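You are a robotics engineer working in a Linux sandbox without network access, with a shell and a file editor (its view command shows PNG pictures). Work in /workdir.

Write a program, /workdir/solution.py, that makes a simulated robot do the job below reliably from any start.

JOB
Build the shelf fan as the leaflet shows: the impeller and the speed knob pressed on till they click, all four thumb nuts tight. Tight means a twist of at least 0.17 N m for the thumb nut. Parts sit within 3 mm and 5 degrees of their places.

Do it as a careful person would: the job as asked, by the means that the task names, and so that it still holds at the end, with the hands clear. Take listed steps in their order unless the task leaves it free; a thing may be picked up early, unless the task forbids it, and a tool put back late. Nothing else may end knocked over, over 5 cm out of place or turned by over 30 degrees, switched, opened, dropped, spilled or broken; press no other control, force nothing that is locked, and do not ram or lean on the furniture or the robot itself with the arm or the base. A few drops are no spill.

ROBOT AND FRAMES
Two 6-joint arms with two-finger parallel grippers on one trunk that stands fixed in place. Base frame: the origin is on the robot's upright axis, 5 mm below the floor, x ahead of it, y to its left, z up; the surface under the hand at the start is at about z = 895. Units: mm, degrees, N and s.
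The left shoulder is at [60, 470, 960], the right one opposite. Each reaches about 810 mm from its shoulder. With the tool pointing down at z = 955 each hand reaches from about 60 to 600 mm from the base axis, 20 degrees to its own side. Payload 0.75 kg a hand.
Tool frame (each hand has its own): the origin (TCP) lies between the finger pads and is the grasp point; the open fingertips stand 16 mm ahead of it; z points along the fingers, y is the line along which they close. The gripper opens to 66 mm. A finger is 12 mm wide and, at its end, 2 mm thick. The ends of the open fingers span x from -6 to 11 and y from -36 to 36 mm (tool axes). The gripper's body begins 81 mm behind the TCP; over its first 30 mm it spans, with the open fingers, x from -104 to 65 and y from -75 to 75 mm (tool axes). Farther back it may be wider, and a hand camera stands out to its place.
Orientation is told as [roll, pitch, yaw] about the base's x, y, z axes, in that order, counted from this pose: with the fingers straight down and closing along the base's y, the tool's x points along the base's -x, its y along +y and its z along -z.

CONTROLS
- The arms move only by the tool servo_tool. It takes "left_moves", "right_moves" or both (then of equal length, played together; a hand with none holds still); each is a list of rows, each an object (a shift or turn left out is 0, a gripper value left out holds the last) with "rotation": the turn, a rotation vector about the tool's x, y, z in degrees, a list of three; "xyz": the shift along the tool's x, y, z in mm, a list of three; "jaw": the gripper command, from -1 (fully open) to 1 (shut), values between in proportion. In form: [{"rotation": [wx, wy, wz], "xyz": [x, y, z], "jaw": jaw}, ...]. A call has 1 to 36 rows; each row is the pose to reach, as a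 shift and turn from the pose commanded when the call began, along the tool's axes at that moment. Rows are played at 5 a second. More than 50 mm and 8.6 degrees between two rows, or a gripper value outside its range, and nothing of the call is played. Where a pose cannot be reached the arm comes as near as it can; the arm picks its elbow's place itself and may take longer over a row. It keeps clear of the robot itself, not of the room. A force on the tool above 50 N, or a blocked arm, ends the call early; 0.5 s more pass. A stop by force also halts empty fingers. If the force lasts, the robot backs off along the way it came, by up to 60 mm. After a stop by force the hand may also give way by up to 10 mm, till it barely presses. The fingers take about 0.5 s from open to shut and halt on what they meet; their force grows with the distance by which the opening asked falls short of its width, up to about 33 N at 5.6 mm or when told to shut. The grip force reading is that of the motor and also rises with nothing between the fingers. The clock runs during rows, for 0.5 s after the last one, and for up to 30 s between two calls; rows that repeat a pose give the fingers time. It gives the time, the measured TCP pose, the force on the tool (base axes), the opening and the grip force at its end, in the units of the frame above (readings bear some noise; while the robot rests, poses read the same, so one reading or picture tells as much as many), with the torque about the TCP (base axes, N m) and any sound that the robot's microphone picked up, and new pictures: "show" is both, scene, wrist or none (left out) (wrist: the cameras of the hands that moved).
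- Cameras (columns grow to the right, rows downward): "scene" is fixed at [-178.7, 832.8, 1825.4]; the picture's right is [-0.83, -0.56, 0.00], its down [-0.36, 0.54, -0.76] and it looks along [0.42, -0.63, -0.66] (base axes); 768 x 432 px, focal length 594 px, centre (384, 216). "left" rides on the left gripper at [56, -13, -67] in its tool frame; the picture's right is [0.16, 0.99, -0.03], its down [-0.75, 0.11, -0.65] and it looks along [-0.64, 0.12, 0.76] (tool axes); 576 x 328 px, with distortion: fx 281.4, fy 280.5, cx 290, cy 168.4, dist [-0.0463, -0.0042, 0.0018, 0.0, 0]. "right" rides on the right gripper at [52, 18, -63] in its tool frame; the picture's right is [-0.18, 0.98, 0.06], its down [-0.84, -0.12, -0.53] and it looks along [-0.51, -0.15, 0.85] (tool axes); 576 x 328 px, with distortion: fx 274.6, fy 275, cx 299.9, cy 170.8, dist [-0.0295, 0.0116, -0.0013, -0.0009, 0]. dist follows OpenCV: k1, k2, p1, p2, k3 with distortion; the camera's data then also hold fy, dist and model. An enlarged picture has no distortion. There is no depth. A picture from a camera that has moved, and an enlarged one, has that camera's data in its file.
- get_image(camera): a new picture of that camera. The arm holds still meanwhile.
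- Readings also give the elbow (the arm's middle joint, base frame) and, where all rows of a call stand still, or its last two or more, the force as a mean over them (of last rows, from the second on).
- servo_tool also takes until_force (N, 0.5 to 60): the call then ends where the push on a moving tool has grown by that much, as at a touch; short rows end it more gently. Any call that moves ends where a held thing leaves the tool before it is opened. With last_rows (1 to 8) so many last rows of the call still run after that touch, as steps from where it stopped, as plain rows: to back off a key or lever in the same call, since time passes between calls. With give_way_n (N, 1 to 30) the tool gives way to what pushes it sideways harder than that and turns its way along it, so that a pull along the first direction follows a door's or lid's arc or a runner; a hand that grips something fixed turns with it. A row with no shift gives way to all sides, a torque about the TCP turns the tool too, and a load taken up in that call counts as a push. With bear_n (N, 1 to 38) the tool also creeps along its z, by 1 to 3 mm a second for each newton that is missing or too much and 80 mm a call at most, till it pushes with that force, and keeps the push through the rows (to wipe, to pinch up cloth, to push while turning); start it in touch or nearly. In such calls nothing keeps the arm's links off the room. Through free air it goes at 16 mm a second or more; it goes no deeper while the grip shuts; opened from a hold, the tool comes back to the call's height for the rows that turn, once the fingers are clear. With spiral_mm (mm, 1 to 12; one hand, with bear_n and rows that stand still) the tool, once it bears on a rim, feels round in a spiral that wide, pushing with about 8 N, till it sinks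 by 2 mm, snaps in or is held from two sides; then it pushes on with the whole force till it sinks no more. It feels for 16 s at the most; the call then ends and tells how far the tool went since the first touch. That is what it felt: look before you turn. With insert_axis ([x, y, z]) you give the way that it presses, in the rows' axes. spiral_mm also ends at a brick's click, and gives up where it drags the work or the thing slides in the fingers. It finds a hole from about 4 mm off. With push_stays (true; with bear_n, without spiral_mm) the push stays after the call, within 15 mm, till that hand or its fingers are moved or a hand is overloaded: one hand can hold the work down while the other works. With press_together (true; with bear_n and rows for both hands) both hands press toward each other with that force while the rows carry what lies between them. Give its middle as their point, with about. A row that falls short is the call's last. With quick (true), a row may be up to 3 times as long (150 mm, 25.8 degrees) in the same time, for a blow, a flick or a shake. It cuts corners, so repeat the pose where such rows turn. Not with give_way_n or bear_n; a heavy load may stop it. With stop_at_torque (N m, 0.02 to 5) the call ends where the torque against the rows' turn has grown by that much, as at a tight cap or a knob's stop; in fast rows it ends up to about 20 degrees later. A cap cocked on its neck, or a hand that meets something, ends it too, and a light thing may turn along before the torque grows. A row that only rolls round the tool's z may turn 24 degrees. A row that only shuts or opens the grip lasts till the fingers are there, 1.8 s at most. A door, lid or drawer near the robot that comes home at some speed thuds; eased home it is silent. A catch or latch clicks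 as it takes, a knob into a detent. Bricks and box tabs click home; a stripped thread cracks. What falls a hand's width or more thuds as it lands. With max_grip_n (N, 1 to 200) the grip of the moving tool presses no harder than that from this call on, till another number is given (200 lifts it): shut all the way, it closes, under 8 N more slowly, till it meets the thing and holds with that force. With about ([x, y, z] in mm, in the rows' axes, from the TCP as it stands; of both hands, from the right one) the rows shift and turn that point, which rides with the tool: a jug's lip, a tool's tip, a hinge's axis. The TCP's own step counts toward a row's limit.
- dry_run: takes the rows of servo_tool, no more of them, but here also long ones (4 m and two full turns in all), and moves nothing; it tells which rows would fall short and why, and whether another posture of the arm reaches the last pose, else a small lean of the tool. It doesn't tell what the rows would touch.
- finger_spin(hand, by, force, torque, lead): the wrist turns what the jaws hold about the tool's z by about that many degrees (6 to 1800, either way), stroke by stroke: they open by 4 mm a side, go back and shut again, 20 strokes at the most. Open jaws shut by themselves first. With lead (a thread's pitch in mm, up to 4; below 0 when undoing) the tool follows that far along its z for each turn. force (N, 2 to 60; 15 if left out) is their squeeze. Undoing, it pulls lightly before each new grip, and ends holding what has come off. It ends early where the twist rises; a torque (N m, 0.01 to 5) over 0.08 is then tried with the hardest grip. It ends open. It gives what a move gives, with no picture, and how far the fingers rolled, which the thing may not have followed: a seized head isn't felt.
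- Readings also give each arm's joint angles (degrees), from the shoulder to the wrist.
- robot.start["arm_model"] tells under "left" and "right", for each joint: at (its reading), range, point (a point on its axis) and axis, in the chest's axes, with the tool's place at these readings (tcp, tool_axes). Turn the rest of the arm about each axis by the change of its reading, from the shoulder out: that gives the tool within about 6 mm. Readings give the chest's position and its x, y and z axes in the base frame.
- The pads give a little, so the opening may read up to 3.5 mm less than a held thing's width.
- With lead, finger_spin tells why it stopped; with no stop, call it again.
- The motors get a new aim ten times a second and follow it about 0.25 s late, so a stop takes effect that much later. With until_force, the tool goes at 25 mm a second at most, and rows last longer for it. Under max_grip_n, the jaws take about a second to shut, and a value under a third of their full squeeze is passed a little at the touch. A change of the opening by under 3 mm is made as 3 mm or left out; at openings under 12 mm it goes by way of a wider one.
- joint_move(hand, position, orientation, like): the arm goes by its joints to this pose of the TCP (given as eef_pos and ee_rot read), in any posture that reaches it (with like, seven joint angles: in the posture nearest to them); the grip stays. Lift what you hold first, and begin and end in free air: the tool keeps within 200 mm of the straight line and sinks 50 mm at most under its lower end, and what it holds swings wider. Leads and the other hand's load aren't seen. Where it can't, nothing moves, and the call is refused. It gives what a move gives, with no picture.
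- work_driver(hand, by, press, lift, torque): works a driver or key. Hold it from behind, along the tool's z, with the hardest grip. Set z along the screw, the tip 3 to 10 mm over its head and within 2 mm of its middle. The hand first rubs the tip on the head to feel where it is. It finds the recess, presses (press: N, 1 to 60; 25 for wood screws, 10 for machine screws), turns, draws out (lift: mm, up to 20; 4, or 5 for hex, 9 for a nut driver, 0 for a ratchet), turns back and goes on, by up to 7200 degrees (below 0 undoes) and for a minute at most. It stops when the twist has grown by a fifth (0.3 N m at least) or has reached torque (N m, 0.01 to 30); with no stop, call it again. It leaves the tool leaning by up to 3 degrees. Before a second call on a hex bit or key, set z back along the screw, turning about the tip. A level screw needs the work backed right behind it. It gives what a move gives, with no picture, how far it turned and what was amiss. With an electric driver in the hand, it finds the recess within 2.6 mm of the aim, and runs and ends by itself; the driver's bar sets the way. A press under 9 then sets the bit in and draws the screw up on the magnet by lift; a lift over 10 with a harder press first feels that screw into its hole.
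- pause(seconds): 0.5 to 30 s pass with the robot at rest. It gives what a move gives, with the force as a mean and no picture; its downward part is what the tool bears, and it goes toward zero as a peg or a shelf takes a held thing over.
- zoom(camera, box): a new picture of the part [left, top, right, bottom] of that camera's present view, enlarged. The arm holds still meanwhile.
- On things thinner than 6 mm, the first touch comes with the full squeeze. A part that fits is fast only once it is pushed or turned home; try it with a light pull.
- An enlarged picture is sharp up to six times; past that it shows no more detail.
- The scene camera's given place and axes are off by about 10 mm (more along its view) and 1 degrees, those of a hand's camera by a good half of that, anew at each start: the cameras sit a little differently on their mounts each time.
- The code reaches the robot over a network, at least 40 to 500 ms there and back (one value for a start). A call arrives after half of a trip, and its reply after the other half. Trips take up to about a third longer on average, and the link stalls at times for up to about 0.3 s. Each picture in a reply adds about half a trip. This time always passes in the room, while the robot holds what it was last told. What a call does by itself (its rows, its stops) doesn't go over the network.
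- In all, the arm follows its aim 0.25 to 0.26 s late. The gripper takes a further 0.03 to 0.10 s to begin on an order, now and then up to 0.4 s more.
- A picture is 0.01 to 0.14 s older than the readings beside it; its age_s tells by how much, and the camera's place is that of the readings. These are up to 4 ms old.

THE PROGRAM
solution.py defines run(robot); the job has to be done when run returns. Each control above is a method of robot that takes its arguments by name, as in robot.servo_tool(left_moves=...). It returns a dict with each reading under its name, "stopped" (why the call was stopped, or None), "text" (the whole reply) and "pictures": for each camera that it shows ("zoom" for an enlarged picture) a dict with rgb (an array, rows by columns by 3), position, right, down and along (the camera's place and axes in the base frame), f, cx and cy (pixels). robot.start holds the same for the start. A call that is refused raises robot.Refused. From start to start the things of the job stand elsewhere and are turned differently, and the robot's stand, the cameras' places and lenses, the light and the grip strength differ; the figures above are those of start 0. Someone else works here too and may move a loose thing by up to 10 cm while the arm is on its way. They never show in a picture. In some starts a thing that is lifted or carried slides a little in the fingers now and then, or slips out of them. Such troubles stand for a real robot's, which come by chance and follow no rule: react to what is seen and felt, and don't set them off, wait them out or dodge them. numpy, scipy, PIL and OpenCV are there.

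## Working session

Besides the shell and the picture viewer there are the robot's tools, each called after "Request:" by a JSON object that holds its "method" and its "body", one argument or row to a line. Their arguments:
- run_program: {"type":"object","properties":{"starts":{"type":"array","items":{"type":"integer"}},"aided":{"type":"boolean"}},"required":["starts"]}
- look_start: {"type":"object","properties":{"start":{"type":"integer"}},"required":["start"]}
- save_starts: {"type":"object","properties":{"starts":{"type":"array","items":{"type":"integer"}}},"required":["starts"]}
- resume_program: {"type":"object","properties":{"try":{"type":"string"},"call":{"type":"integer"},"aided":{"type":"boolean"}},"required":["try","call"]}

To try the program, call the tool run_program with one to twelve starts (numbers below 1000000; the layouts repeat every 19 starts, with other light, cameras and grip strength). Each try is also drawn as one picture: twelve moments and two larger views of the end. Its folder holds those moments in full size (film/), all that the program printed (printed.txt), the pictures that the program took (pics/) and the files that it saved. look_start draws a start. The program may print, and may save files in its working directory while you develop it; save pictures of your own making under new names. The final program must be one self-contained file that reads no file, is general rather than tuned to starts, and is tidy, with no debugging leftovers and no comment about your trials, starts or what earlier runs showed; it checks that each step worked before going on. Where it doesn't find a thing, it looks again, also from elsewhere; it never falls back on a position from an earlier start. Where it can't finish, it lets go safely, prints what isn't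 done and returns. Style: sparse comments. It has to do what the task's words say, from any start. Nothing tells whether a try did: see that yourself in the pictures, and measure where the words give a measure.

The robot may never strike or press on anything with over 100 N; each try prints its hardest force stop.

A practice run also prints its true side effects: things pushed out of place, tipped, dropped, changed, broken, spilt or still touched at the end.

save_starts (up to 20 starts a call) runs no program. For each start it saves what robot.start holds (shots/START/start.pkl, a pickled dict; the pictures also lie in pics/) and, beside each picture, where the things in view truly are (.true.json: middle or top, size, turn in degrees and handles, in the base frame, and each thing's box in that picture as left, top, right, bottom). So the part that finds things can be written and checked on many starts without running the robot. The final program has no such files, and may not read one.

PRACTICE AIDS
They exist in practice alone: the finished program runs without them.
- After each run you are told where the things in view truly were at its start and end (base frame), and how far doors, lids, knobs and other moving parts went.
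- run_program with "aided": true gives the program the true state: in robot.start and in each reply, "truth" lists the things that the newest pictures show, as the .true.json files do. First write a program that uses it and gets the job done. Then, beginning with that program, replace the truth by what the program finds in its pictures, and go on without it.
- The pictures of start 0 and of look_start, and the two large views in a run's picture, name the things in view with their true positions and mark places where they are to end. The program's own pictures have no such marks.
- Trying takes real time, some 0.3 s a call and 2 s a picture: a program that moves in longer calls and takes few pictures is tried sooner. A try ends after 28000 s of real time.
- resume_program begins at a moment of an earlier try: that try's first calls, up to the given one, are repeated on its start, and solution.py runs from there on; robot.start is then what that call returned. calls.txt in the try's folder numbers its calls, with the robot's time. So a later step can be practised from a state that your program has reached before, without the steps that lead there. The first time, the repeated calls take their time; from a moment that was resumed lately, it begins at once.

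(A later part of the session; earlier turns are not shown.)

```bash
cd /workdir && cat src/c_arm.py
```

```text
# ---------------------------------------------------------------- arms

WRIST = 200.0
STRETCH = 596.0
SINKING = np.array([0, 1.0, 0.6, 0, -1.6, 0])
STIFFNESS = np.array([30, 78, 50, 15, 28, 3])
JERK, REVERSAL_JERK = np.array([[0.5, 0.25, 0.2, 0.04, 0.04, 0.04], [0.9, 2.0, 0.8, 0.08, 0.08, 0.05]])


def jaw(width):
    return float(np.clip(1 - 2 * width / OPENING, -1, 1))


class Arm:
    """One arm, moved by true poses; allows for its joint offsets, sag and friction."""

    def __init__(self, rig, start, side):
        self.rig, self.side, self.chain = rig, side, Chain(start, side)
        self.sign = np.sign(self.chain.shoulder[1])
        self.calibration = np.zeros(len(CALIBRATION_SPREAD))
        self.slack, self.lead, self.offset = np.zeros((3, 6))
        self.take(start)
        self.aim = self.read

    def take(self, reply):
        def reading(name):
            return np.array(reply[f"{self.side}_{name}"], float)

        axes = Rotation.from_euler("xyz", reading("ee_rot"), degrees=True).as_matrix() @ DOWN
        self.read, self.width = Pose(reading("eef_pos"), axes), float(reading("grip_width"))
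        self.force, self.torque = reading("ft_force"), reading("ft_torque")
        q = reading("joint angles")[JOINTS]
        pose, J = self.chain.jacobian(q)
        self.q = q + np.linalg.solve(J.T @ J + 0.3 * np.eye(6), J.T @ pose.step_to(self.read))

    def correction(self, q, calibration=None):
        calibration = self.calibration if calibration is None else calibration
        true = self.chain.forward(q + joint_error(self.chain, q, calibration))
        return true * self.chain.forward(q).inverse()

    def pose_at(self, q):
        return self.chain.forward(q + joint_error(self.chain, q, self.calibration))

    @property
    def pose(self):
        return self.correction(self.q) * self.read

    def azimuth(self, point):
        return heading(point - self.chain.shoulder)

    def stretch(self, pose):
        return norm(pose.p - WRIST * pose.axis - self.chain.shoulder)

    def drawn_in(self, pose):
        """The pose, shifted towards the shoulder until it is within reach."""
        while self.stretch(pose) > STRETCH - 2:
            pose = pose.shifted(-2 * toward(self.azimuth(pose.p - WRIST * pose.axis)))
        return pose

    def joints(self, goal, near=None, stretch=STRETCH):
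        """The joint readings at which the tool truly has this pose, or None."""
        chain = self.chain
        if self.stretch(goal) > stretch:
            return None
        if near is None:
            swing = wrap(self.azimuth(goal.p - WRIST * goal.axis) - self.azimuth(chain.points[4]))
            near = np.array([chain.rest[0] + swing * chain.axes[0, 2], 15, 70, 0, 70, 0])
        q = chain.solve(goal, near)
        if q is None:
            return None
        q = q - joint_error(chain, q, self.calibration)
        return q if np.all((q > chain.low + 4) & (q < chain.high - 4)) and q[4] > 12 else None

    def line(self, goal, start=None, step=40.0, swing=7.5):
        start = start or self.pose
        way = start.step_to(goal)
        n = int(max(1, np.ceil(norm(way[:3]) / step), np.ceil(norm(way[3:]) / swing)))
        return [start.moved(way * i / n) for i in range(1, n + 1)]

    def track(self, poses, start=None):
        """Joint angles along the poses; a stretch that is out of reach is bridged by the joints."""
        steps, way = [-1], [self.q if start is None else start]
        for i, pose in enumerate(poses):
            q = self.joints(pose, way[-1], STRETCH + 6)
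            if q is not None:
                steps.append(i)
                way.append(q)
        if steps[-1] != len(poses) - 1:
            raise Trouble(f"the {self.side} arm can't reach {np.round(poses[-1].p)}")
        return np.array([np.interp(range(len(poses)), steps, column) for column in np.array(way).T]).T

    def dead_band(self, q):
        return self.slack * [1, abs(self.chain.levers(q)[1]) / 400, 1, 1, 1, 1]

    def led(self, track, start=None):
        """The aims for a track: each moving joint's aim runs ahead by its friction's dead band."""
        steps = np.diff(np.vstack([self.q if start is None else start, track]), axis=0)
        aims = []
        for q, step in zip(track, steps):
            moving = np.abs(step) > max(0.005, 0.03 * np.abs(step).max())
            self.lead = np.where(moving, self.dead_band(q) * np.sign(step), self.lead)
            aims.append(q + self.lead + self.offset)
        return np.array(aims)

    @property
    def strain(self):
        """How far each joint's aim lies beyond what its friction and sag explain."""
        aim = self.chain.solve(self.aim, self.q)
        return np.zeros(6) if aim is None else aim - self.q - self.lead - self.offset

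    def trim(self):
        """Takes what the joints now lag behind as the amount to allow for in the next moves."""
        self.offset = self.offset + self.strain

    def go(self, goal, step=30.0):
        return self.rig.play({self: self.led(self.track(self.line(goal, step=step) + [goal]))})

    def route(self, goal, height):
        """A track to the goal by way of the given height."""
        def raised(pose):
            return self.drawn_in(pose.shifted(Z * max(0.0, height - pose.p[2])))

        end = self.joints(goal, stretch=STRETCH + 6)
        if end is None:
            raise Trouble(f"the {self.side} arm can't reach {np.round(goal.p)}")
        up = self.track(self.line(raised(self.pose), step=25))
        last = end - SINKING
        down = self.track(self.line(raised(self.pose_at(last)), self.pose_at(last), 25), last)[::-1]
        across = []
        for q in np.linspace(up[-1], down[0], int(np.abs((down[0] - up[-1]) / [4, 5, 7, 7, 7, 7]).max()) + 2):
            pose = self.pose_at(q)
            lifted = self.joints(raised(pose), q)
            across.append(q if lifted is None else lifted)
        return np.vstack([up, across, down[1:], end - np.outer((1, 0.45, 0.15, 0, 0), SINKING)])

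    def travel(self, goal, height, width=None):
        self.offset = self.offset / 2
        if not self.rig.play({self: self.led(self.route(goal, height))}, width):
            raise Trouble(f"the {self.side} arm was stopped on its way")
        self.trim()

    def nudge(self, goal, point=TIP):
        """One short move to the goal, by those joints whose help outweighs their jerkiness."""
        J = self.chain.jacobian(self.q, point)[1] * np.array([1, 1, 0.5, 0.7, 0.7, 1])[:, None]
        wanted = J @ (self.track([goal])[0] - self.q)
        steps = [np.linalg.lstsq(J * used, wanted, rcond=1e-6)[0] * used for used in np.ndindex((2,) * 6)]
        step = min(steps, key=lambda s: norm(J @ s - wanted) ** 2 + JERK @ (s != 0) + REVERSAL_JERK @ (s * self.lead < 0))
        self.offset = self.offset + 0.7 * self.lead * (step * self.lead < 0)
        ramp = np.r_[np.linspace(0.3, 1, int(norm(goal.p - self.pose.p) / 3) + 2), 1]
        through = self.rig.play({self: self.led(self.q + np.outer(ramp, step))})
        self.trim()
        return through

    def settle(self, goal, point=TIP, tolerance=0.5):
        """Brings the point over its goal; the height is let be once it is nearly right."""
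        for attempt in range(7):
            miss = self.pose(point) - goal(point)
            note("   settle", miss, self.pose.step_to(goal)[3:])
            level = abs(miss[2]) < 4 * tolerance
            if level and norm(miss[:2]) < tolerance * (1 + attempt / 8):
                break
            self.nudge(goal.shifted(miss * [0.15, 0.15, 1 if level else 0.2]), point)

    def bear(self, force):
        """Adds this force to what the fingertips press with."""
        step = self.chain.jacobian(self.q, TIP)[1][:3].T @ force / STIFFNESS
        aim = self.q + self.lead + self.offset + self.strain
        return self.rig.play({self: aim + np.outer((0.35, 0.7, 1, 1, 1), step)})

    def grip(self, width, force=200):
        return self.rig.servo({self: [{"jaw": jaw(width)}]}, max_grip_n=force)


class Rig:
    """Both arms and their cameras."""

    def __init__(self, robot):
        self.robot = robot
        self.arms = [Arm(self, robot.start, side) for side in ("left", "right")]
        self.heard = ""

    def other(self, arm):
        return self.arms[arm is self.arms[0]]

    def servo(self, rows, **options):
        reply = self.robot.servo_tool(**{f"{arm.side}_moves": r for arm, r in rows.items()}, **options)
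        for arm in self.arms:
            arm.take(reply)
        text = reply["text"].lower()
        self.heard += "".join(line for line in text.splitlines() if line.startswith("heard"))
        return not reply["stopped"] and "out of reach" not in text

    def play(self, tracks, width=None, **options):
        """Sends the arms along tracks of joint angles; says whether they got through."""
        stride = 3 if options.get("quick") else 1
        aims = {arm: self.even(arm.aim, map(arm.chain.forward, track), stride) for arm, track in tracks.items()}
        length = max(len(a) for a in aims.values())
        fingers = {} if width is None else {"jaw": jaw(width)}
        done = 0
        while done < length:
            rows, last = {arm: [] for arm in aims}, {}
            for _ in range(min(36, length - done)):
                last = {arm: a[min(done, len(a) - 1)] for arm, a in aims.items()}
                done += 1
                for arm, aim in last.items():
                    step = arm.aim.inverse() * aim
                    rows[arm].append({"xyz": step.p.tolist(), "rotation": turn_vector(step.R).tolist(), **fingers})
                if any(norm(r[-1]["rotation"]) > 165 for r in rows.values()):
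                    break
            through = self.servo(rows, **options)
            for arm in aims:
                arm.aim, arm.offset = (last[arm], arm.offset) if through else (arm.read, np.zeros(6))
            if not through:
                return False
        return True

    @staticmethod
    def even(start, poses, stride):
        """Splits steps that are too long for one row."""
        out = []
        for pose in poses:
            way = start.step_to(pose)
            n = int(max(norm(way[:3]) / 48, norm(way[3:]) / 8.4) / stride) + 1
            out += [start.moved(way * i / n) for i in range(1, n + 1)]
            start = pose
        return out

    def feel_friction(self):
        """Measures each joint's dead band by a small move there and back."""
        self.play({arm: arm.track(arm.line(Pose((440, 280 * arm.sign, 1070), leaning(20, -25 * arm.sign))))
                   for arm in self.arms})
        rest, ends = {arm: arm.chain.solve(arm.aim, arm.q) for arm in self.arms}, []
        for side in (1, -1):
            ramp = side * np.outer((0, 1, 1.8, 2.3, 2.5, 2.5), (1, 1, -1, 1, 1, 1))
            self.play({arm: q + ramp for arm, q in rest.items()})
            ends.append([arm.q for arm in self.arms])
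        for arm, there, back in zip(self.arms, *ends):
            arm.slack = np.clip(2.5 - np.abs(there - back) / 2, 0.1, 1.5)
            arm.slack[1] *= 400 / abs(arm.chain.levers(back)[1])

    def picture(self, arm):
        arm.wide = View(arm, self.robot.get_image(camera=arm.side)["pictures"][arm.side])
        return arm.wide

    def close_up(self, arm, point, radius):
        """An enlarged picture of a ball round the point, as far as the camera has it in view."""
        wide = arm.wide
        c = (arm.pose * self.camera_mount(arm)).local(point)
        depth = max(c[2], 20.0)
        middle = wide.centre + wide.f * c[:2] / depth
        half = wide.size / 2 * np.clip(2 * radius * wide.f * norm(c) / depth ** 2 / wide.size[1], 1 / 6, 0.98)
        middle = np.clip(middle, half, wide.size - half)
        box = np.r_[middle - half, middle + half].round().astype(int).tolist()
        return View(arm, self.robot.zoom(camera=arm.side, box=box)["pictures"]["zoom"])

    @staticmethod
    def camera_mount(arm):
        c = arm.calibration
        return arm.wide.read_tool.inverse() * arm.wide.read * Pose(c[10:13], turn(c[13:]))


# x, y, z, lean, azimuth and roll of the left hand; the right hand mirrors them.
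SURVEY = [(215, 410, 1110, 0, 10, 0), (300, 410, 1080, 10, -15, 10), (370, 390, 1100, 0, 0, 0),
          (400, 370, 1060, 25, -45, 15), (450, 320, 1090, 5, -20, -10), (470, 280, 1080, 5, -80, 5),
          (470, 200, 1050, 20, -60, 20), (440, 130, 1060, 15, -20, -20), (400, 100, 1050, 38, -25, -5),
          (370, 90, 1060, 15, -60, 0), (320, 80, 1060, 10, -5, -18), (240, 170, 1100, 0, -15, -5),
          (300, 290, 1060, 30, -35, 10), (230, 290, 1090, 5, -40, 0)]


def survey(rig):
    views = []
    for i in range(len(SURVEY)):
        tracks = {}
        for k, arm in enumerate(rig.arms):
            x, y, z, lean, azimuth, roll = SURVEY[(i + k * len(SURVEY) // 2) % len(SURVEY)]
            goal = Pose((x, y * arm.sign, z), leaning(lean, azimuth * arm.sign, roll * arm.sign))
            tracks[arm] = arm.track(arm.line(goal) + [goal])
        rig.play(tracks, OPENING)
        views += [rig.picture(arm) for arm in rig.arms]
    return views
```

```bash
cd /workdir && cat src/d_fit.py src/e_shapes.py
```

```text
# ---------------------------------------------------------------- fitting shapes to pictures

class Shape:
    """A part at full size: samples of its edges, and the solids that can hide them."""

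    def __init__(self, name, grip_width=0.0, grip_above=0.0, square=False):
        self.name, self.grip_width, self.grip_above, self.square = name, grip_width, grip_above, square
        self.solids, self.edges, self.radius, self.height = [], np.zeros((0, 8)), 0.0, 0.0

    def edge(self, points, tangents, girth):
        for flank in sorted({girth, -girth}):
            extra = np.tile([flank, len(points) ** -0.5], (len(points), 1))
            self.edges = np.vstack([self.edges, np.c_[points, tangents + 0 * points, extra]])

    def line(self, a, b, girth=0.0):
        a, b = np.array(a, float), np.array(b, float)
        n = int(3.1 * np.sqrt(norm(b - a)) + 0.5)
        self.edge(a + (b - a) * (np.arange(n)[:, None] + 0.5) / n, unit(b - a), girth)

    def ring(self, radius, z, at=(0, 0), girth=0.0):
        out = toward(np.linspace(0, 360, int(11.1 * np.sqrt(radius)), endpoint=False))
        self.edge(np.r_[at, z] + radius * out, np.cross(Z, out), girth)

    def outline(self, half, z, corner, at=(0, 0)):
        (x, y), middle = half, np.r_[at, z]
        for side in (1, -1):
            self.line(middle + [corner - x, side * y, 0], middle + [x - corner, side * y, 0])
            self.line(middle + [side * x, corner - y, 0], middle + [side * x, y - corner, 0])

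    def solid(self, half, low, high, at=(0, 0), corner=0.0, bore=-9.0):
        self.solids.append((np.array(at, float), np.array(half) - corner, corner, bore, low, high))
        self.radius = max(self.radius, norm(np.abs(at) + half - corner) + corner)
        self.height = max(self.height, high)

    def post(self, radius, low, high, at=(0, 0), bore=-9.0):
        self.solid((radius, radius), low, high, at, radius, bore)
        self.line(np.r_[at, low], np.r_[at, high], radius)

    def distance(self, points):
        x, y, z = np.moveaxis(points, -1, 0)
        nearest = np.full(x.shape, np.inf)
        for at, half, corner, bore, low, high in self.solids:
            u, v = np.abs(x - at[0]), np.abs(y - at[1])
            side = np.sqrt(np.maximum(u - half[0], 0) ** 2 + np.maximum(v - half[1], 0) ** 2) - corner
            side = np.maximum(side, bore - np.sqrt(u * u + v * v))
            nearest = np.minimum(nearest, np.maximum(side, np.maximum(low - z, z - high)))
        return nearest


class Part:
    def __init__(self, shape, pose, scale=1.0):
        self.shape, self.pose, self.scale = shape, pose, scale

    def at(self, points):
        return self.pose(np.array(points, float) * self.scale)

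    @property
    def middle(self):
        return self.at(Z * self.shape.height / 2)

    def distance(self, points):
        return self.shape.distance(self.pose.local(points) / self.scale) * self.scale

    def contains(self, points, margin):
        inside = np.zeros(points.shape[:-1], bool)
        local = self.pose.local(points) / self.scale
        near = ((local[..., 2] < self.shape.height + margin)
                & (local[..., 0] ** 2 + local[..., 1] ** 2 < (self.shape.radius + margin) ** 2))
        inside[near] = self.shape.distance(local[near]) < margin
        return inside

    def visible_edges(self, view, others):
        """Points, directions and numbers of the edge samples that the view should show."""
        edges = self.shape.edges
        points, tangents, flank = self.at(edges[:, :3]), edges[:, 3:6] @ self.pose.R.T, edges[:, 6:7] * self.scale
        side = np.cross(tangents, view.pose.p - points)
        sine = flank / np.maximum(norm(side)[:, None], 1e-6)
        side = unit(side)
        points = points + flank * (side * np.sqrt(np.maximum(1 - sine ** 2, 0)) + np.cross(side, tangents) * sine)
        index = np.flatnonzero(view.frames(points) & (np.abs(sine[:, 0]) < 0.8))
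        back = view.pose.p - points[index]
        sight = points[index, None] + unit(back)[:, None] * (np.geomspace(6.7, 150, 56)[:, None] - 6)
        hidden = self.contains(sight, -0.25).any(1)
        for other in others:
            if other is not self and norm(other.pose.p - self.pose.p) < other.shape.radius + self.shape.radius + 90:
                hidden |= other.contains(sight, 0.3).any(1)
        index = index[~(hidden | view.behind_hands(points[index]))]
        return points[index], tangents[index], index


class Sighting:
    """The edges that a picture shows near a part's edges; their offsets are in mm."""

    def __init__(self, view, part, others, reach):
        points, tangents, index = part.visible_edges(view, others)
        self.weights = part.shape.edges[index, 7]
        if not len(index):
            return
        by_point, by_pose = view.slopes(points)
        along = unit(np.einsum("nij,nj->ni", by_point, tangents))
        normal = along[:, ::-1] * [-1, 1]
        self.pixel = 1 / norm(np.einsum("ni,nij->nj", normal, by_point))
        self.by_view = np.einsum("ni,nij->nj", normal * self.pixel[:, None], by_pose)
        by_shift, arm = -self.by_view[:, :3], points - part.pose.p
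        self.by_part = np.c_[by_shift, np.radians(np.cross(arm, by_shift)), np.sum(arm * by_shift, 1) / part.scale]

        n = int(np.clip(reach / np.median(self.pixel), 2, 90)) + 4
        grid = (view.project(points)[:, None, None] + np.arange(-n, n + 1)[:, None] * normal[:, None, None]
                + np.arange(-2, 3)[:, None, None] * along[:, None, None]).astype(np.float32)
        strip = cv2.remap(view.rgb.astype(np.float32), grid.reshape(-1, 2 * n + 1, 2), None, cv2.INTER_LINEAR,
                          borderMode=cv2.BORDER_REPLICATE).reshape(len(index), 5, -1, 3)
        across = norm(gaussian_filter1d(strip.mean(1), 0.9, axis=1, order=1))
        askew = norm(gaussian_filter1d(strip[:, 3:].sum(1) - strip[:, :2].sum(1), 0.9, axis=1)) / 6
        before, peak, after = across[:, :-2], across[:, 1:-1], across[:, 2:]
        clear = np.maximum(peak - 1.5 * askew[:, 1:-1] - 0.7, 0) * ((peak > before) & (peak >= after))
        place = np.arange(1 - n, n) + np.clip((after - before) / (4 * peak - 2 * before - 2 * after + 1e-6), -.5, .5)
        best = np.argsort(-clear, axis=1)[:, :int(np.clip(n // 2, 3, 10))]
        self.offsets = np.take_along_axis(place, best, 1) * self.pixel[:, None]
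        self.strengths = np.take_along_axis(clear / (clear + 4), best, 1)
        self.index, self.points = index, points

    def match(self, expected, tolerance):
        """For each sample: how well an edge fits the expected offset, and by how much it differs."""
        gaps = self.offsets - expected[..., None]
        likely = self.strengths * np.exp(-0.5 * (gaps / np.hypot(tolerance, 0.7 * self.pixel)[:, None]) ** 2)
        return likely.max(-1), (likely ** 2 * gaps).sum(-1) / ((likely ** 2).sum(-1) + 1e-12)

    def scores(self, steps, tolerance):
        """How well the edges would fit after each of many steps of the part."""
        cell = tolerance / 2
        n = int(np.abs(self.offsets).max() / cell) + 5
        table = self.match(cell * np.arange(-n, n + 1)[:, None], tolerance)[0] * self.weights
        cells = np.clip(np.round(steps @ self.by_part.T / cell).astype(int) + n, 0, 2 * n)
        return np.take_along_axis(table, cells, 0).sum(1)


def freedom(shift=0.0, lift=0.0, tilt=0.0, yaw=0.0, scale=0.0):
    """How far a part may be from its supposed place: one column for each way it can differ."""
    spread = np.array([shift, shift, lift, tilt, tilt, yaw, scale])
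    return np.diag(spread)[:, spread > 0]


class Fit:
    """Moves parts until their edges lie on those of the pictures."""

    VIEW_SPREAD = np.array([0.15] * 3 + [0.04] * 3)

    def __init__(self, parts, free, views, others=(), calibration=None):
        self.parts, self.views, self.others, self.calibration = parts, views, others, calibration
        self.free = free.reshape(len(parts), 7, -1)
        self.start = [(part.pose, part.scale) for part in parts]
        self.state = np.zeros(free.shape[1])
        self.wobble = np.zeros((len(views), 6))
        self.quality = self.evidence = 0.0

    def move(self, step):
        self.state = self.state + step
        for part, (pose, scale), change in zip(self.parts, self.start, self.free @ self.state):
            part.pose, part.scale = pose.moved(change), scale + change[6]

    def sightings(self, view, reach):
        found = [(Sighting(view, part, self.others, reach), free) for part, free in zip(self.parts, self.free)]
        return [(s, free) for s, free in found if len(s.weights)]

    def search(self, reach):
        """Tries many random steps, narrowing down from the given reach in mm."""
        random = np.random.default_rng(1)
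        for share in (1.0, 0.45, 0.2):
            steps = share * random.normal(size=(1500, len(self.state))) * np.linspace(0, 1.3, 1500)[:, None] ** 0.5
            score = -0.15 * norm(self.state + steps) ** 2
            for view in self.views:
                for sighting, free in self.sightings(view, reach * share + 1):
                    score = score + sighting.scores(steps @ free.T, max(0.3, 0.12 * reach * share))
            self.move(steps[score.argmax()])
        return self

    def refine(self, tolerances=(0.8, 0.4, 0.2)):
        k, calibration = len(self.state), self.calibration
        for tolerance in tolerances:
            blocks = []
            for view in self.views:
                G = calibration.sensitivity(view) if calibration else np.zeros((6, 0))
                blocks.append([(s, np.c_[s.by_part @ free, s.by_view @ G, s.by_view * self.VIEW_SPREAD])
                               for s, free in self.sightings(view, 1.2 + 2 * tolerance)])
            prior, pull = np.eye(k), -self.state
            if calibration:
                prior = block_diag(prior, calibration.prior)
                pull = np.r_[pull, calibration.pull]
            step = np.zeros(len(pull))
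            for _ in range(6):
                step = step + self.solve(blocks, tolerance, step, prior, pull - prior @ step)
            self.move(step[:k])
            if calibration:
                calibration.shift(step[k:], self.views)
        return self

    def solve(self, blocks, tolerance, step, H, g):
        n, answers, sums = len(step), [], np.zeros(2)
        for block, wobble in zip(blocks, self.wobble):
            A, b = np.diag(np.r_[np.zeros(n), np.ones(6)]), np.r_[np.zeros(n), -wobble]
            for sighting, J in block:
                fits, gaps = sighting.match(J @ np.r_[step, wobble], tolerance)
                weights = sighting.weights * fits / (fits + 0.25) / (0.1 ** 2 + (0.4 * sighting.pixel) ** 2)
                A, b = A + J.T @ (J * weights[:, None]), b + J.T @ (weights * gaps)
                sums += [sighting.weights @ fits, sighting.weights.sum()]
            answers.append(np.linalg.solve(A[n:, n:], np.c_[A[n:, :n], b[n:]]))
            H, g = H + A[:n, :n] - A[:n, n:] @ answers[-1][:, :n], g + b[:n] - A[:n, n:] @ answers[-1][:, n]
        change = np.linalg.solve(H, g)
        self.wobble += [answer @ np.r_[-change, 1] for answer in answers]
        self.information, self.evidence, self.quality = H, sums[0], sums[0] / (sums[1] + 1)
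        return change


# ---------------------------------------------------------------- the kit's parts, at full size

CORNERS = 52.5 * np.array([(1, 1), (1, -1), (-1, 1), (-1, -1)])
FAN, SHAFT = np.array([-34.85, 0]), np.array([73.3, 0])
PLATE_TOP, STUD_TOP, BOX_TOP, SHAFT_TOP, MOTOR_TOP, EYE_TOP = 2.4, 66.4, 26.0, 38.6, 24.5, 3.5
BOARD_MIDDLE, BOARD_HALF, BOARD_THICKNESS = np.array([0, -35, 0]), np.array([380, 140]), 8.0

BOARD, PLATE = Shape("kit board"), Shape("wall plate")
SPACER = Shape("spacer", grip_width=17.8, grip_above=1)
FRAME = Shape("frame", grip_width=30.5, grip_above=8, square=True)
IMPELLER = Shape("impeller", grip_width=41, grip_above=20)
GUARD = Shape("guard", grip_width=27.2, grip_above=3.5, square=True)
NUT = Shape("thumb nut", grip_width=24.8, grip_above=3)
KNOB = Shape("speed knob", grip_width=22.8, grip_above=3)


def draw_shapes():
    BOARD.solid(BOARD_HALF, -BOARD_THICKNESS, 0, corner=8)

    PLATE.solid((104.6, 69.6), 0, PLATE_TOP, corner=1)
    PLATE.outline((104.85, 69.9), PLATE_TOP, 22)
    PLATE.solid((22.3, 31.7), PLATE_TOP, BOX_TOP - 0.3, SHAFT, 2)
    PLATE.outline((22.6, 32), BOX_TOP - 0.15, 3, SHAFT)
    PLATE.post(2.93, BOX_TOP, SHAFT_TOP - 1, SHAFT)
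    for side in (1, -1):
        PLATE.ring(2.92, PLATE_TOP, (73.15, 52.1 * side))
    for corner in CORNERS:
        PLATE.post(2.33, PLATE_TOP, STUD_TOP - 1.5, FAN + corner)
        PLATE.ring(1.1, STUD_TOP, FAN + corner)

    SPACER.post(8.9, 0.1, 11.9, bore=4.2)
    for radius, z in ((8.9, 0.1), (8.8, 11.9), (4.13, 12), (2.85, 10.9), (4.13, 0)):
        SPACER.ring(radius, z)

    FRAME.solid((59.8, 59.8), 0.5, 37.5, corner=6, bore=57)
    FRAME.outline((60.1, 60.1), 37.5, 7)
    FRAME.outline((60, 60), 0.1, 7)
    FRAME.post(15.25, 5.7, 22.1)
    for radius, z in ((56.85, 37.9), (56.9, 0), (15.5, 22.1), (13, MOTOR_TOP), (15.3, 5.7)):
        FRAME.ring(radius, z)

    IMPELLER.solid((54, 54), 0, 19, corner=54)
    IMPELLER.post(20.5, 21, 28.6)
    for radius, z in ((20.5, 28.6), (19.1, 30.1), (20.65, 20.3)):
        IMPELLER.ring(radius, z)

    GUARD.post(13.6, 3, 15.7)
    GUARD.ring(13.6, 15.7)
    GUARD.ring(12.45, 17.15)
    for wire in (27.65, 42.85, 58.05):
        GUARD.ring(wire - 1, 2.6)
        GUARD.ring(wire + 1, 2.6)
    for corner in CORNERS:
        FRAME.ring(3.07, 38, corner)
        GUARD.solid((7.7, 7.7), 0, EYE_TOP - 0.2, corner, 7.7, 3.3)
        GUARD.ring(7.7, EYE_TOP, corner)
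        GUARD.ring(3.08, EYE_TOP, corner)
        out = unit(np.r_[corner, 0])
        for side in (3 * np.cross(Z, out), 3 * np.cross(out, Z)):
            FRAME.line(23 * out + side + 3.7 * Z, 54 * out + side + 3.7 * Z)
            GUARD.line(15 * out + side + 3 * Z, 65 * out + side + 3 * Z)

    NUT.post(12.35, 5, 15, bore=2.7)
    for radius, z in ((12.15, 5), (12.15, 15), (2.62, 15)):
        NUT.ring(radius, z)

    KNOB.post(11.35, 0, 15.7)
    for radius, z in ((11.35, 0), (11.25, 15.7), (9.85, 17.2)):
        KNOB.ring(radius, z)


draw_shapes()
```

```bash
cd /workdir && cat src/f_find.py src/g_plan.py
```

```text
# ---------------------------------------------------------------- finding the parts

class Chart:
    """The pictures laid onto level planes over the bench."""

    CELL = 1.5

    def __init__(self, views, low=(190, -640), high=(740, 640)):
        self.views, self.low = views, np.array(low, float)
        self.grid = np.stack(np.meshgrid(*[np.arange(a, b, self.CELL) for a, b in zip(low, high)], indexing="ij"), -1)
        self.pictures = [np.dstack([v.rgb, np.uint8(255) * ~v.finger_mask()]) for v in views]

    def place(self, cell, z):
        return np.r_[self.grid[tuple(cell)], z]

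    def laid(self, z):
        """Each picture on the plane at this height, and the weight of each of its cells."""
        size = self.grid.shape[1::-1]
        coarse = np.dstack([self.grid, np.full(self.grid.shape[:2], z)])[4::8, 4::8]
        for view, picture in zip(self.views, self.pictures):
            K = np.array([[view.f, 0, view.centre[0]], [0, view.f, view.centre[1]], [0, 0, 1]])
            H = K @ view.pose.R.T @ np.c_[self.CELL * Y, self.CELL * X, np.r_[self.low, z] - view.pose.p]
            flat = cv2.warpPerspective(picture, H, size, flags=cv2.INTER_LINEAR | cv2.WARP_INVERSE_MAP)
            sharpness = view.f * (view.pose.p[2] - z) / norm(coarse - view.pose.p) ** 2
            weight = np.clip(2 * sharpness - 0.3, 0, 1) * (view.pose.local(coarse)[..., 2] > 30)
            valid = cv2.erode(flat[..., 3], np.ones((5, 5))) == 255
            yield flat[..., :3].astype(np.float32), cv2.resize(weight.astype(np.float32), size) * valid

    def mean(self, z, measure):
        total, weights = 0, 0.5
        for rgb, weight in self.laid(z):
            total, weights = total + measure(rgb) * weight, weights + weight
        return total / weights

    def edges(self, z):
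        """Edge strength as a complex number whose angle is twice that of the edge's normal."""
        def measure(rgb):
            gx, gy = cv2.Sobel(rgb, -1, 0, 1, scale=1 / 8), cv2.Sobel(rgb, -1, 1, 0, scale=1 / 8)
            field = (gx * gx - gy * gy) @ np.ones(3, np.float32) + 2j * ((gx * gy) @ np.ones(3, np.float32))
            return field / (np.abs(field) + 60)
        return self.mean(z, measure)

    def likeness(self, edges, shape, scale, yaw, low, high):
        """How well the shape's level edges between two heights fit the field, at every place."""
        samples = shape.edges[(shape.edges[:, 2] > low) & (shape.edges[:, 2] < high) & (shape.edges[:, 6] == 0)]
        points, tangents = samples[:, :3] @ turn(Z * yaw).T * scale, samples[:, 3:6] @ turn(Z * yaw).T
        cells = np.round(points[:, :2] / self.CELL).astype(int)
        pattern = np.zeros(2 * np.abs(cells).max(0) + 1, np.complex64)
        np.add.at(pattern, tuple((cells + np.abs(cells).max(0)).T), -(tangents[:, 0] + 1j * tangents[:, 1]) ** 2)
        return sum(cv2.filter2D(part(edges), -1, part(pattern), borderType=cv2.BORDER_CONSTANT)
                   for part in (np.real, np.imag)) / len(samples)

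    def peaks(self, score, least, most):
        cells = np.argwhere((score == maximum_filter(score, 13)) & (score > least))
        return cells[np.argsort(-score[tuple(cells.T)])[:most]]


def blue(rgb):
    return np.clip((rgb[..., 2] - np.maximum(rgb[..., 0], rgb[..., 1])) / (rgb[..., 2] + 20) * 6 - 0.7, 0, 1)


def warm(rgb):
    return np.clip((rgb[..., 0] + rgb[..., 1] - 2 * rgb[..., 2]) / (rgb[..., 0] + rgb[..., 1] + 40) * 7 - 2, 0, 1)


def dark(rgb):
    return np.clip((125 - rgb.max(-1)) / 40, 0, 1)


def blobs(colour, radius):
    inner, outer = (cv2.GaussianBlur(colour, (0, 0), k * radius / Chart.CELL) for k in (0.55, 1.6))
    return inner - outer


def nearest_views(views, point, count=8):
    seeing = [v for v in views if v.frames(point) and not v.behind_hands(point)]
    return sorted(seeing, key=lambda v: norm(v.pose.p - point) / v.f)[:count]


class Kit:
    """Where the plate and the parts are."""

    CONTENTS = {IMPELLER: 1, FRAME: 1, GUARD: 1, SPACER: 4, NUT: 4, KNOB: 1}
    COLOURS = {SPACER: blue, NUT: warm, KNOB: dark}

    def __init__(self, chart):
        self.plate = self.find_plate(chart)
        self.board = Part(BOARD, Pose(self.plate.at(BOARD_MIDDLE), self.plate.pose.R), self.scale)
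        self.parts = [self.plate]

    @property
    def scale(self):
        return self.plate.scale

    def all(self, shape):
        return [part for part in self.parts if part.shape is shape]

    def missing(self, shape):
        return self.CONTENTS[shape] - len(self.all(shape))

    def off_board(self, point):
        return (np.abs(self.board.pose.local(point)[..., :2]) - BOARD_HALF * self.scale).max(-1)

    def resting(self, point, yaw=0.0):
        """The pose of a part that stands upright under this point."""
        x, y, _ = self.board.pose.local(point)
        z = -BOARD_THICKNESS * self.scale * (self.off_board(point) > 0)
        return Pose(self.board.pose((x, y, z)), self.board.pose.R @ turn(Z * (yaw - self.board.pose.yaw)))

    @staticmethod
    def find_plate(chart):
        layers = sorted(((z, chart.edges(z)) for z in range(880, 922, 3)), key=lambda l: -(np.abs(l[1]) ** 4).sum())
        guesses = []
        for z, edges in layers[:2]:
            lie = np.angle((edges ** 2 * np.abs(edges) ** 2).sum(), deg=True) / 4
            for yaw in lie + np.add.outer((0, 90), (-3, -1.5, 0, 1.5, 3)).ravel():
                for scale in np.arange(0.9, 1.08, 0.02):
                    score = chart.likeness(edges, PLATE, scale, yaw, 0, 5)
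                    cell = np.unravel_index(score.argmax(), score.shape)
                    guesses.append((score.max(), chart.place(cell, z - PLATE_TOP), yaw, scale))
        _, place, yaw, scale = max(guesses, key=lambda guess: guess[0])
        fits = [Fit([Part(PLATE, Pose(place, turn(Z * (yaw + half))), scale)], freedom(1.5, 1.5, 0.1, 0.7, 0.012),
                    nearest_views(chart.views, place, 12)).search(5).refine() for half in (0, 180)]
        best = max(fits, key=lambda fit: fit.quality)
        if best.quality < 0.33:
            raise Trouble("the wall plate was not found")
        return best.parts[0]

    def candidates(self, chart, shape):
        top = MOTOR_TOP if shape is FRAME else EYE_TOP if shape is GUARD else shape.height
        level = self.board.pose.p[2] + (top - 1) * self.scale
        if shape in self.COLOURS:
            colour = chart.mean(level - 5, self.COLOURS[shape])
            rims = [chart.likeness(chart.edges(level - drop), shape, self.scale, 0, top - 2, top + 2)
                    for drop in (0, BOARD_THICKNESS * self.scale)]
            score = blobs(colour, shape.radius) + np.maximum(*rims) * cv2.GaussianBlur(colour, (0, 0), 3)
            return [self.resting(chart.place(cell, level)) for cell in chart.peaks(score, 0.2, 14)]
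        edges, yaws = chart.edges(level), np.arange(0, 90, 2.5) if shape.square else [0]
        scores = np.array([chart.likeness(edges, shape, self.scale, yaw, top - 3, top + 3) for yaw in yaws])
        if shape is not GUARD:
            scores += 2 * blobs(chart.mean(level - 5, warm), 15 if shape is FRAME else 50)
        if shape is FRAME:
            edges = chart.edges(self.board.pose.p[2] + FRAME.height * self.scale)
            scores += [3 * chart.likeness(edges, shape, self.scale, yaw, 35, 40) for yaw in yaws]
        return [self.resting(chart.place(cell, level), yaws[scores[:, cell[0], cell[1]].argmax()])
                for cell in chart.peaks(scores.max(0), 0.2, 3)]

    def overlaps(self, part):
        for other in self.parts:
            gap = norm((part.middle - other.middle)[:2])
            if gap < (0.8 if other.shape in (GUARD, FRAME, PLATE) else 1.0) * min(other.shape.radius, 80) * self.scale:
                return True
        return self.plate.distance(part.pose.p + Z) < 2

    def find(self, chart, shape):
        """Adds what the chart shows of the missing parts of this shape."""
        for pose in self.candidates(chart, shape):
            part = Part(shape, pose, self.scale)
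            if self.missing(shape) and not self.overlaps(part):
                fit = self.locate(part, nearest_views(chart.views, part.middle, 6))
                part.q = fit.quality, fit.evidence
                if fit.quality > 0.33 and not self.overlaps(part):
                    self.parts.append(part)

    def locate(self, part, views):
        """Fits a loose part near its supposed place: standing, or else tilted or lying."""
        def attempt(pose, free):
            return Fit([Part(part.shape, pose, self.scale)], free, views, others).search(5).refine()

        others, middle = [p for p in self.parts if p is not part], part.middle
        standing, beyond = self.resting(middle, part.pose.yaw), self.off_board(middle)
        best = attempt(standing, freedom(2, 0.3, 0.2, 1))
        if abs(beyond) < 14:
            other_level = standing.shifted(Z * np.sign(beyond) * BOARD_THICKNESS * self.scale)
            best = max(best, attempt(other_level, freedom(2, 0.3, 0.2, 1)), key=lambda fit: fit.quality)
        axes = [part.pose.axis]
        if part.shape in self.COLOURS and best.quality < 0.47:
            axes += [turn(toward(a) * tilt)[:, 2] for tilt in (35, 90) for a in range(0, 360, 45)] + [-0.999 * Z + X / 99]
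        least = best.quality + 0.04
        for axis in axes:
            R = turn_between(standing.axis, axis) @ standing.R
            fit = attempt(Pose(middle - R[:, 2] * part.shape.height * self.scale / 2, R),
                          freedom(1.5, 2, *[110 / part.shape.radius] * 2))
            if fit.quality > least:
                best, least = fit, fit.quality
        part.pose = best.parts[0].pose
        if part.shape is SPACER and part.pose.tilt > 90:
            part.pose = part.pose.turned(180 * part.pose.R[:, 0], part.middle)
        return best

    def adjust(self, views, calibration):
        """Refines the calibration, the kit's size and the board's level together."""
        parts = [part for part in self.parts if self.off_board(part.pose.p) < -12]
        free = np.zeros((len(parts), 7, 4 + 3 * len(parts)))
        for i, part in enumerate(parts):
            part.pose = self.resting(part.pose.p, part.pose.yaw)
            free[i, :, :4] = freedom(lift=2, tilt=0.3, scale=0.005)
            free[i, 2, 1:3] = np.radians(0.3) * np.cross([X, Y], part.pose.p - self.plate.pose.p)[:, 2]
            free[i, :, 4 + 3 * i:7 + 3 * i] = freedom(shift=1.5, yaw=1)
        fit = Fit(parts, free.reshape(7 * len(parts), -1), views, self.parts, calibration).refine((0.8, 0.5, 0.3, 0.2))
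        self.board = Part(BOARD, Pose(self.plate.at(BOARD_MIDDLE), self.plate.pose.R), self.scale)
        for part in self.parts:
            part.scale = self.scale
        return fit


# ---------------------------------------------------------------- planning grasps

LEANS = (0, 6, 12, 17, 22, 26, 30, 34, 37, 40)
HOVER = 5.0


def hand_points(arm, width):
    """Points on the hand's outside, in tool axes."""
    points = []
    for back in np.r_[0:40:3, 40:98:7]:
        inner, half = width / 2 + 0.11 * min(back, 45), np.interp(back, [0, 60], [5.5, 28])
        thickness = np.interp(back, [0, 32, 42, 60], [2.5, 12.5, 21, 25])
        for y, spread in ((inner, half), (inner + thickness / 2, 0.9 * half), (inner + thickness, 0.8 * half)):
            points += [(TIP[0] + x, side * y, TIP[2] - back) for x in np.linspace(-spread, spread, 5) for side in (1, -1)]
    points += [(x, y, z) for x in (-36, 36) for y in range(-75, 76, 10) for z in (-81, -105, -130)]
    points += [(x, y, -81) for x in (-104, -85, -60, 50, 65) for y in range(-25, 26, 10)]
    camera = arm.rig.camera_mount(arm)
    return np.vstack([points, camera([(x, y, -2) for x in (-12, -4, 4, 12) for y in (-12, 0, 12)])])


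def grasp(part, lean, azimuth):
    """The tool's pose in the part's axes."""
    sine, R = np.sin(np.radians(lean)), leaning(lean, azimuth)
    tip = Z * (part.shape.grip_above * part.scale + 1.5 + 5.5 * abs(sine)) + sine * toward(azimuth)
    return Pose(tip - R @ TIP, R)


class Seat:
    """Where a part belongs: its foot's place on the plate, and the height at which it first touches."""

    def __init__(self, plate, shape, at, height, entry):
        self.plate, self.shape, self.place, self.depth = plate, shape, np.r_[at, height], (entry - height) * plate.scale
        self.part = None

    @property
    def pose(self):
        return Pose(self.plate.at(self.place), self.plate.pose.R)


class Spot:
    """A free place on the board."""

    def __init__(self, pose):
        self.pose, self.depth = pose, 0.0


class Plan:
    def __init__(self, arm, cost, pick, opening, target, yaw):
        self.arm, self.cost, self.pick, self.opening, self.target, self.yaw = arm, cost, pick, opening, target, yaw


class Planner:
    def __init__(self, rig, kit):
        self.rig, self.kit, self.hands = rig, kit, {}

    def clearance(self, arm, pose, width, part):
        if (arm, width) not in self.hands:
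            self.hands[arm, width] = hand_points(arm, width)
        points = pose(self.hands[arm, width])
        low = points[self.kit.board.pose.local(points)[:, 2] < 95]
        table = self.kit.board.pose.local(points)[:, 2].min() + BOARD_THICKNESS * self.kit.scale
        gaps = [table + 6, self.kit.board.distance(points).min() + 3] if table > 0 else [table]
        gaps += [other.distance(low).min() for other in self.kit.parts
                 if other is not part and len(low) and norm(other.pose.p - pose.p) < other.shape.radius + 190]
        return min(gaps)

    def effort(self, arm, pose, rise, width, part):
        """What it costs to come down on this pose from a height; infinite if it can't be done."""
        top = pose.shifted(Z * rise)
        if arm.stretch(top) > STRETCH or arm.stretch(pose) > STRETCH:
            return np.inf
        gap = min(self.clearance(arm, pose.shifted(Z * z), width, part) for z in (0, 12))
        q = arm.joints(pose) if gap > 0.5 else None
        if q is None or arm.joints(top, q) is None:
            return np.inf
        return (0.6 * max(0, arm.stretch(top) - 565) + 5 * max(0, 3.5 - gap)
                + 0.05 * abs(q[3]) + 0.04 * abs(q[5]) + 0.5 * max(0, 30 - q[4]))

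    def picks(self, arm, part, lean, azimuths):
        """The cheapest way to take the part: cost, tool pose and opening."""
        best = np.inf, None, None
        for azimuth in azimuths:
            pose = part.pose * grasp(part, lean, azimuth)
            for spare, extra in ((12, 0), (6, 5)):
                opening = round(part.shape.grip_width * part.scale + spare)
                cost = self.effort(arm, pose, 25, opening, part) + extra
                best = min(best, (cost, pose, opening), key=lambda pick: pick[0])
                if cost < 5:
                    break
        return best

    def places(self, arm, part, target, lean):
        """Cost and azimuth of the ways to hold the part at the target, cheapest first."""
        opening = round(part.shape.grip_width * part.scale + 8)
        straight = arm.azimuth(target.pose.p) - target.pose.yaw
        short = max(0, target.depth - 25) if part.shape is SPACER else 0
        swings = np.arange(-60, 61, 10)
        costs = np.array([self.effort(arm, target.pose.shifted(Z * short) * grasp(part, lean, straight + swing),
                                      target.depth - short + HOVER + 6, opening, part) for swing in swings])
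        if part.shape is NUT and isinstance(target, Seat):
            costs += max(costs[np.abs(swings) <= 20]) + 1.5 * np.isinf(costs).sum()
        return sorted((cost, straight + swing) for cost, swing in zip(costs, swings) if cost < np.inf)

    def direct(self, part, target):
        """The best way to take the part and bring it to the target in one grip, or None."""
        best = Plan(None, np.inf, None, None, target, 0)
        for lean in LEANS:
            for arm in self.rig.arms:
                base = 0.3 * lean + 0.01 * lean ** 2
                places = self.places(arm, part, target, lean) if base < best.cost else []
                for place_cost, azimuth in places[:6 if part.shape.square else 1]:
                    cost, pose, opening = self.picks(arm, part, lean, azimuth + np.arange(0, 360, 90 if part.shape.square else 15))
                    if base + place_cost + cost < best.cost:
                        best = Plan(arm, base + place_cost + cost, pose, opening, target, azimuth)
                        best.lean = lean
        return best if best.arm else None

    def spots(self, part):
        """Free places on the board for the part."""
        kit, radius = self.kit, part.shape.radius * part.scale
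        half = BOARD_HALF * kit.scale - max(25, 0.55 * radius)
        grid = [(u, v, 1) for u in np.linspace(-half[0], half[0], 45) for v in np.linspace(-half[1], half[1], 15)]
        points = kit.board.pose(grid)
        gaps = [kit.plate.distance(points) - 12]
        gaps += [norm((points - other.pose.p)[:, :2]) - other.shape.radius * kit.scale
                 for other in kit.parts if other not in (part, kit.plate)]
        return [Spot(kit.resting(point)) for point in points[np.min(gaps, 0) > max(radius + 4, 32)]]

    def by_way_of_board(self, part, target):
        """A plan that sets the part down where an arm can take it on to the target."""
        def reach(point):
            return [norm(point - arm.chain.shoulder) for arm in self.rig.arms]

        arms = [np.argmin(reach(part.pose.p)), np.argmin(reach(target.pose.p))]
        spots = sorted(self.spots(part), key=lambda spot: np.abs(np.take(reach(spot.pose.p), arms) - 480).max())
        for spot in spots[:12:2]:
            first = self.direct(part, spot)
            if first:
                now, part.pose = part.pose, spot.pose.turned(Z * (first.yaw - azimuth_of(part.pose.inverse() * first.pick)))
                second, part.pose = self.direct(part, target), now
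                if second:
                    first.cost += second.cost
                    return first
        return None


def azimuth_of(tool):
    return heading(tool.R[:, 1]) - 90
```

```bash
cd /workdir && cat src/h_job.py dev/log.py dev/common.py
```

```text
# ---------------------------------------------------------------- the job

class Job:
    def __init__(self, robot):
        self.rig = Rig(robot)

    @property
    def height(self):
        """The tool's height for crossing the bench."""
        return self.kit.board.pose.p[2] + 125

    def get_bearings(self):
        rig = self.rig
        views = survey(rig)
        rig.feel_friction()
        self.calibration = Calibration(rig.arms)
        self.calibration.fit(views)
        chart = Chart(views)
        kit = self.kit = Kit(chart)
        for shape in kit.CONTENTS:
            kit.find(chart, shape)
        self.planner = Planner(rig, kit)
        for arm in rig.arms[::-1]:
            views += [self.look(arm, kit.plate.at((u, 0, 25)), 100, swing) for u, swing in ((0, -25), (-35, 25))]
        fit = kit.adjust(views, self.calibration)
        note('adjust', fit.quality, kit.scale, [a.slack for a in rig.arms], [s.name for s in kit.CONTENTS if kit.missing(s)])
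        self.views = views

    def make_way(self, arm):
        """Draws the other arm back to its own side."""
        other = self.rig.other(arm)
        rest = Pose((260, 400 * other.sign, self.height + 60), leaning(0, -20 * other.sign))
        if norm(other.pose.p - rest.p) > 30:
            other.travel(rest, self.height)

    def nearer_arm(self, point):
        return min(self.rig.arms, key=lambda arm: norm(point - arm.chain.shoulder))

    def look(self, arm, point, radius, swing=0, lean=0):
        """Takes the camera to where it sees the point past the fingertips; returns a close-up."""
        camera = self.rig.camera_mount(arm).p
        for slant in range(lean, 46, 5):
            R = leaning(slant, arm.azimuth(point) + swing)
            sight = R @ unit(TIP + X * (10 + radius / 4) - camera)
            distance = max(110 + radius, (point[2] - (R @ camera)[2] - self.height + 15) / sight[2])
            pose = Pose(point - R @ camera - distance * sight, R)
            if arm.joints(pose) is not None:
                break
        self.make_way(arm)
        arm.travel(arm.drawn_in(pose), self.height, OPENING)
        return self.rig.close_up(arm, point, radius)

    def inspect(self, part):
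        """Looks closely at a loose part; says whether it is still there."""
        arm, middle = self.nearer_arm(part.middle), part.middle
        views = [self.look(arm, middle, part.shape.radius + 14, swing, lean) for swing, lean in ((35, 20), (-15, 0))]
        fit = self.kit.locate(part, views)
        show('inspect', fit)
        return fit.quality > 0.35

    def pick(self, part, plan):
        arm, pose = plan.arm, plan.pick
        self.make_way(arm)
        above = pose.shifted(Z * (part.shape.height - part.shape.grip_above + 5))
        arm.travel(arm.drawn_in(above), self.height, plan.opening)
        above = pose.shifted(Z * 12)
        arm.settle(above, tolerance=2)
        arm.nudge(pose.shifted(Z * 3))
        arm.nudge(pose)
        arm.settle(pose, tolerance=0.9)
        note('at pick', pose.step_to(arm.pose), arm.force)
        fit = Fit([part], freedom(1, 0.2, 0.1, 0.5), [self.rig.close_up(arm, part.middle, part.shape.radius + 8)],
                  self.kit.parts).search(3).refine()
        show('before', fit)
        arm.grip(0)
        self.hold = arm.pose.inverse() * part.pose
        note('width', arm.width, arm.force, pose.step_to(arm.pose))
        arm.go(arm.drawn_in(pose.shifted(25 * Z)), 10)
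        self.check_hold(arm, part)

    def check_hold(self, arm, part):
        """Measures how the part sits in the fingers."""
        if arm.width < part.shape.grip_width * part.scale - 7:
            raise Lost(f"the {part.shape.name} slipped out of the fingers")
        part.pose = before = arm.pose * self.hold
        view = self.rig.close_up(arm, part.middle, part.shape.radius + 6)
        fit = Fit([part], freedom(1, 1, 3, 1), [view]).search(4).refine()
        show('hold', fit)
        note('   moved in hand', before.step_to(part.pose), arm.width)
        self.hold = arm.pose.inverse() * part.pose

    def tool_at(self, part, plan, rise=0.0, swing=0.0):
        """The tool's pose that brings the held part to the target."""
        yaw = plan.yaw - azimuth_of(self.hold.inverse()) + swing
        if part.shape.square and isinstance(plan.target, Seat):
            yaw = 90 * round(yaw / 90)
        return plan.target.pose * Pose(Z * rise, turn(Z * yaw)) * self.hold.inverse()

    def line_up(self, part, plan):
        arm, rise = plan.arm, plan.target.depth + HOVER
        arm.travel(arm.drawn_in(self.tool_at(part, plan, rise + 12)), self.height)
        self.check_hold(arm, part)
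        arm.nudge(arm.drawn_in(self.tool_at(part, plan, rise + 5)), self.hold.p)
        arm.settle(self.tool_at(part, plan, rise), self.hold.p)

    def lower(self, part, plan, rise, step=3.0):
        """Lowers the held part to this height over the target, or till it bears; returns the height reached."""
        arm, shortfall = plan.arm, 0.0
        now, free = self.risen(part, plan), arm.offset
        while now > rise + 0.8 and shortfall < (14 if arm.force[2] < 6.5 else 1):
            aim = max(rise, now - step)
            arm.nudge(self.tool_at(part, plan, aim), self.hold.p)
            before, now = now, self.risen(part, plan)
            if now > (aim + before) / 2 or arm.force[2] > 6.5:
                shortfall += max(now - aim, 0.5)
            else:
                shortfall, free = 0.0, arm.offset
            note('  lower', aim, plan.target.pose.local(part.pose.p), arm.force, shortfall)
        arm.offset = free
        return now

    def risen(self, part, plan):
        part.pose = plan.arm.pose * self.hold
        return plan.target.pose.local(part.pose.p)[2]

import pickle as _pk, time as _time, os as _os, copy as _copy
np.set_printoptions(precision=2,suppress=True,linewidth=200)
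_NF=None
def nprint(*a,**k):
    global _NF
    if 'LOG' not in globals():return print(*a)
    _NF=_NF or open('notes.txt','w');print(*a,file=_NF,flush=True)
class Log:
    def __init__(s,robot):
        s.r=robot;s.log=[];s.Refused=robot.Refused;s.start=robot.start;s.truth=robot.start.get('truth',[]);s.t=0
    def __getattr__(s,n):
        if n.startswith('__'):raise AttributeError(n)
        def f(**k):
            d=getattr(s.r,n)(**k)
            if 'truth' in d:s.truth=d['truth']
            s.t=d.get('time_s',s.t)
            s.log.append((n,k,{a:b for a,b in d.items() if a!='pictures'}))
            if n not in('zoom','get_image'):
                if d['stopped']:nprint('   >> STOPPED',d['stopped'])
                for l in d['text'].split('\n'):
                    if not l.startswith(('time_s','left_','right_','chest')) and 'joints allow' not in l and 'as a mean' not in l:nprint('   >>',len(s.log),l)
            return d
        return f
    def save(s): _pk.dump(({a:b for a,b in s.start.items() if a!='pictures'},s.log),open('log.pkl','wb'))
def thing(n): return [t for t in LOG.truth if t['name'].endswith(n)]
class _P(_pk.Pickler):
    def persistent_id(s,o):
        if isinstance(o,Log):return 'LOG'
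        if isinstance(o,Shape):return [k for k,v in globals().items() if v is o][0]
        if (isinstance(o,type) or callable(o)) and globals().get(getattr(o,'__name__',''),None) is o and getattr(o,'__module__','')==Pose.__module__:return o.__name__
class _U(_pk.Unpickler):
    def persistent_load(s,n): return globals().get(n)
def dump(o,f):
    with open(f,'wb') as g:_P(g).dump(o)
def load(f): return _U(open(f,'rb')).load()
def run(robot):
    global LOG
    LOG=Log(robot)
    try: main(LOG)
    finally: LOG.save()
def note(*a):nprint('%4d %5.0f'%(len(LOG.log),LOG.t) if 'LOG' in globals() else '',*[round(float(x),2) if isinstance(x,(float,np.floating)) else x for x in a],flush=True)
def draw(view,parts,k=1,others=None):
    im=cv2.resize(view.rgb,None,fx=k,fy=k,interpolation=cv2.INTER_CUBIC)
    for p in parts:
        P=p.visible_edges(view,parts if others is None else others)[0]
        for u in ((view.project(P)+.5)*k-.5):cv2.circle(im,tuple((u*8).round().astype(int)),5,(0,255,0),-1,cv2.LINE_AA,3)
    return np.ascontiguousarray(im[::-1,::-1])
def show(tag,fit):
    note(tag,fit.parts[0].shape.name,'q',fit.quality,'ev',fit.evidence,fit.parts[0].pose.p,'tilt',fit.parts[0].pose.tilt,'wob',np.abs(fit.wobble).max())
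    for i,v in enumerate(fit.views[:2]):cv2.imwrite('d%04d_%s%d.jpg'%(len(LOG.log),tag,i),draw(v,fit.parts,1,fit.others)[...,::-1])
def seats(kit):
    P=kit.plate
    return ([Seat(P,SPACER,FAN+c,PLATE_TOP,STUD_TOP) for c in CORNERS]+[Seat(P,FRAME,FAN,14.4,STUD_TOP),Seat(P,IMPELLER,FAN,21,38.9),Seat(P,GUARD,FAN,52.4,STUD_TOP)]
      +[Seat(P,NUT,FAN+c,55.9,STUD_TOP) for c in CORNERS]+[Seat(P,KNOB,SHAFT,27,SHAFT_TOP)])
def fetch(job,seat):
    kit=job.kit;used=job.used
    part=min([p for p in kit.all(seat.shape) if p not in used],key=lambda p:p.pose.tilt);used.append(part)
    for k in range(3):
        job.inspect(part);t=_time.time()
        plan=job.planner.direct(part,seat) or job.planner.by_way_of_board(part,seat)
        note('plan',plan.arm.side,plan.lean,plan.cost,type(plan.target).__name__,plan.target.pose.p,_time.time()-t)
        job.pick(part,plan);job.line_up(part,plan)
        if plan.target is seat:return part,plan
        job.lower(part,plan,-1);plan.arm.grip(plan.arm.width+12)
        plan.arm.go(plan.arm.drawn_in(plan.arm.pose.shifted(Z*45)))
def leave(job,part,plan):
    arm,seat,kit=plan.arm,plan.target,job.kit
    arm.grip(arm.width+10);arm.go(arm.drawn_in(job.tool_at(part,plan,seat.depth+HOVER+8)),10);part.pose=seat.pose
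    v=job.look(arm,part.middle,part.shape.radius+12)
    show('placed',Fit([part],freedom(.5,2,.5,.5),[v],kit.parts).search(4).refine());note('at',seat.pose.local(part.pose.p))
```

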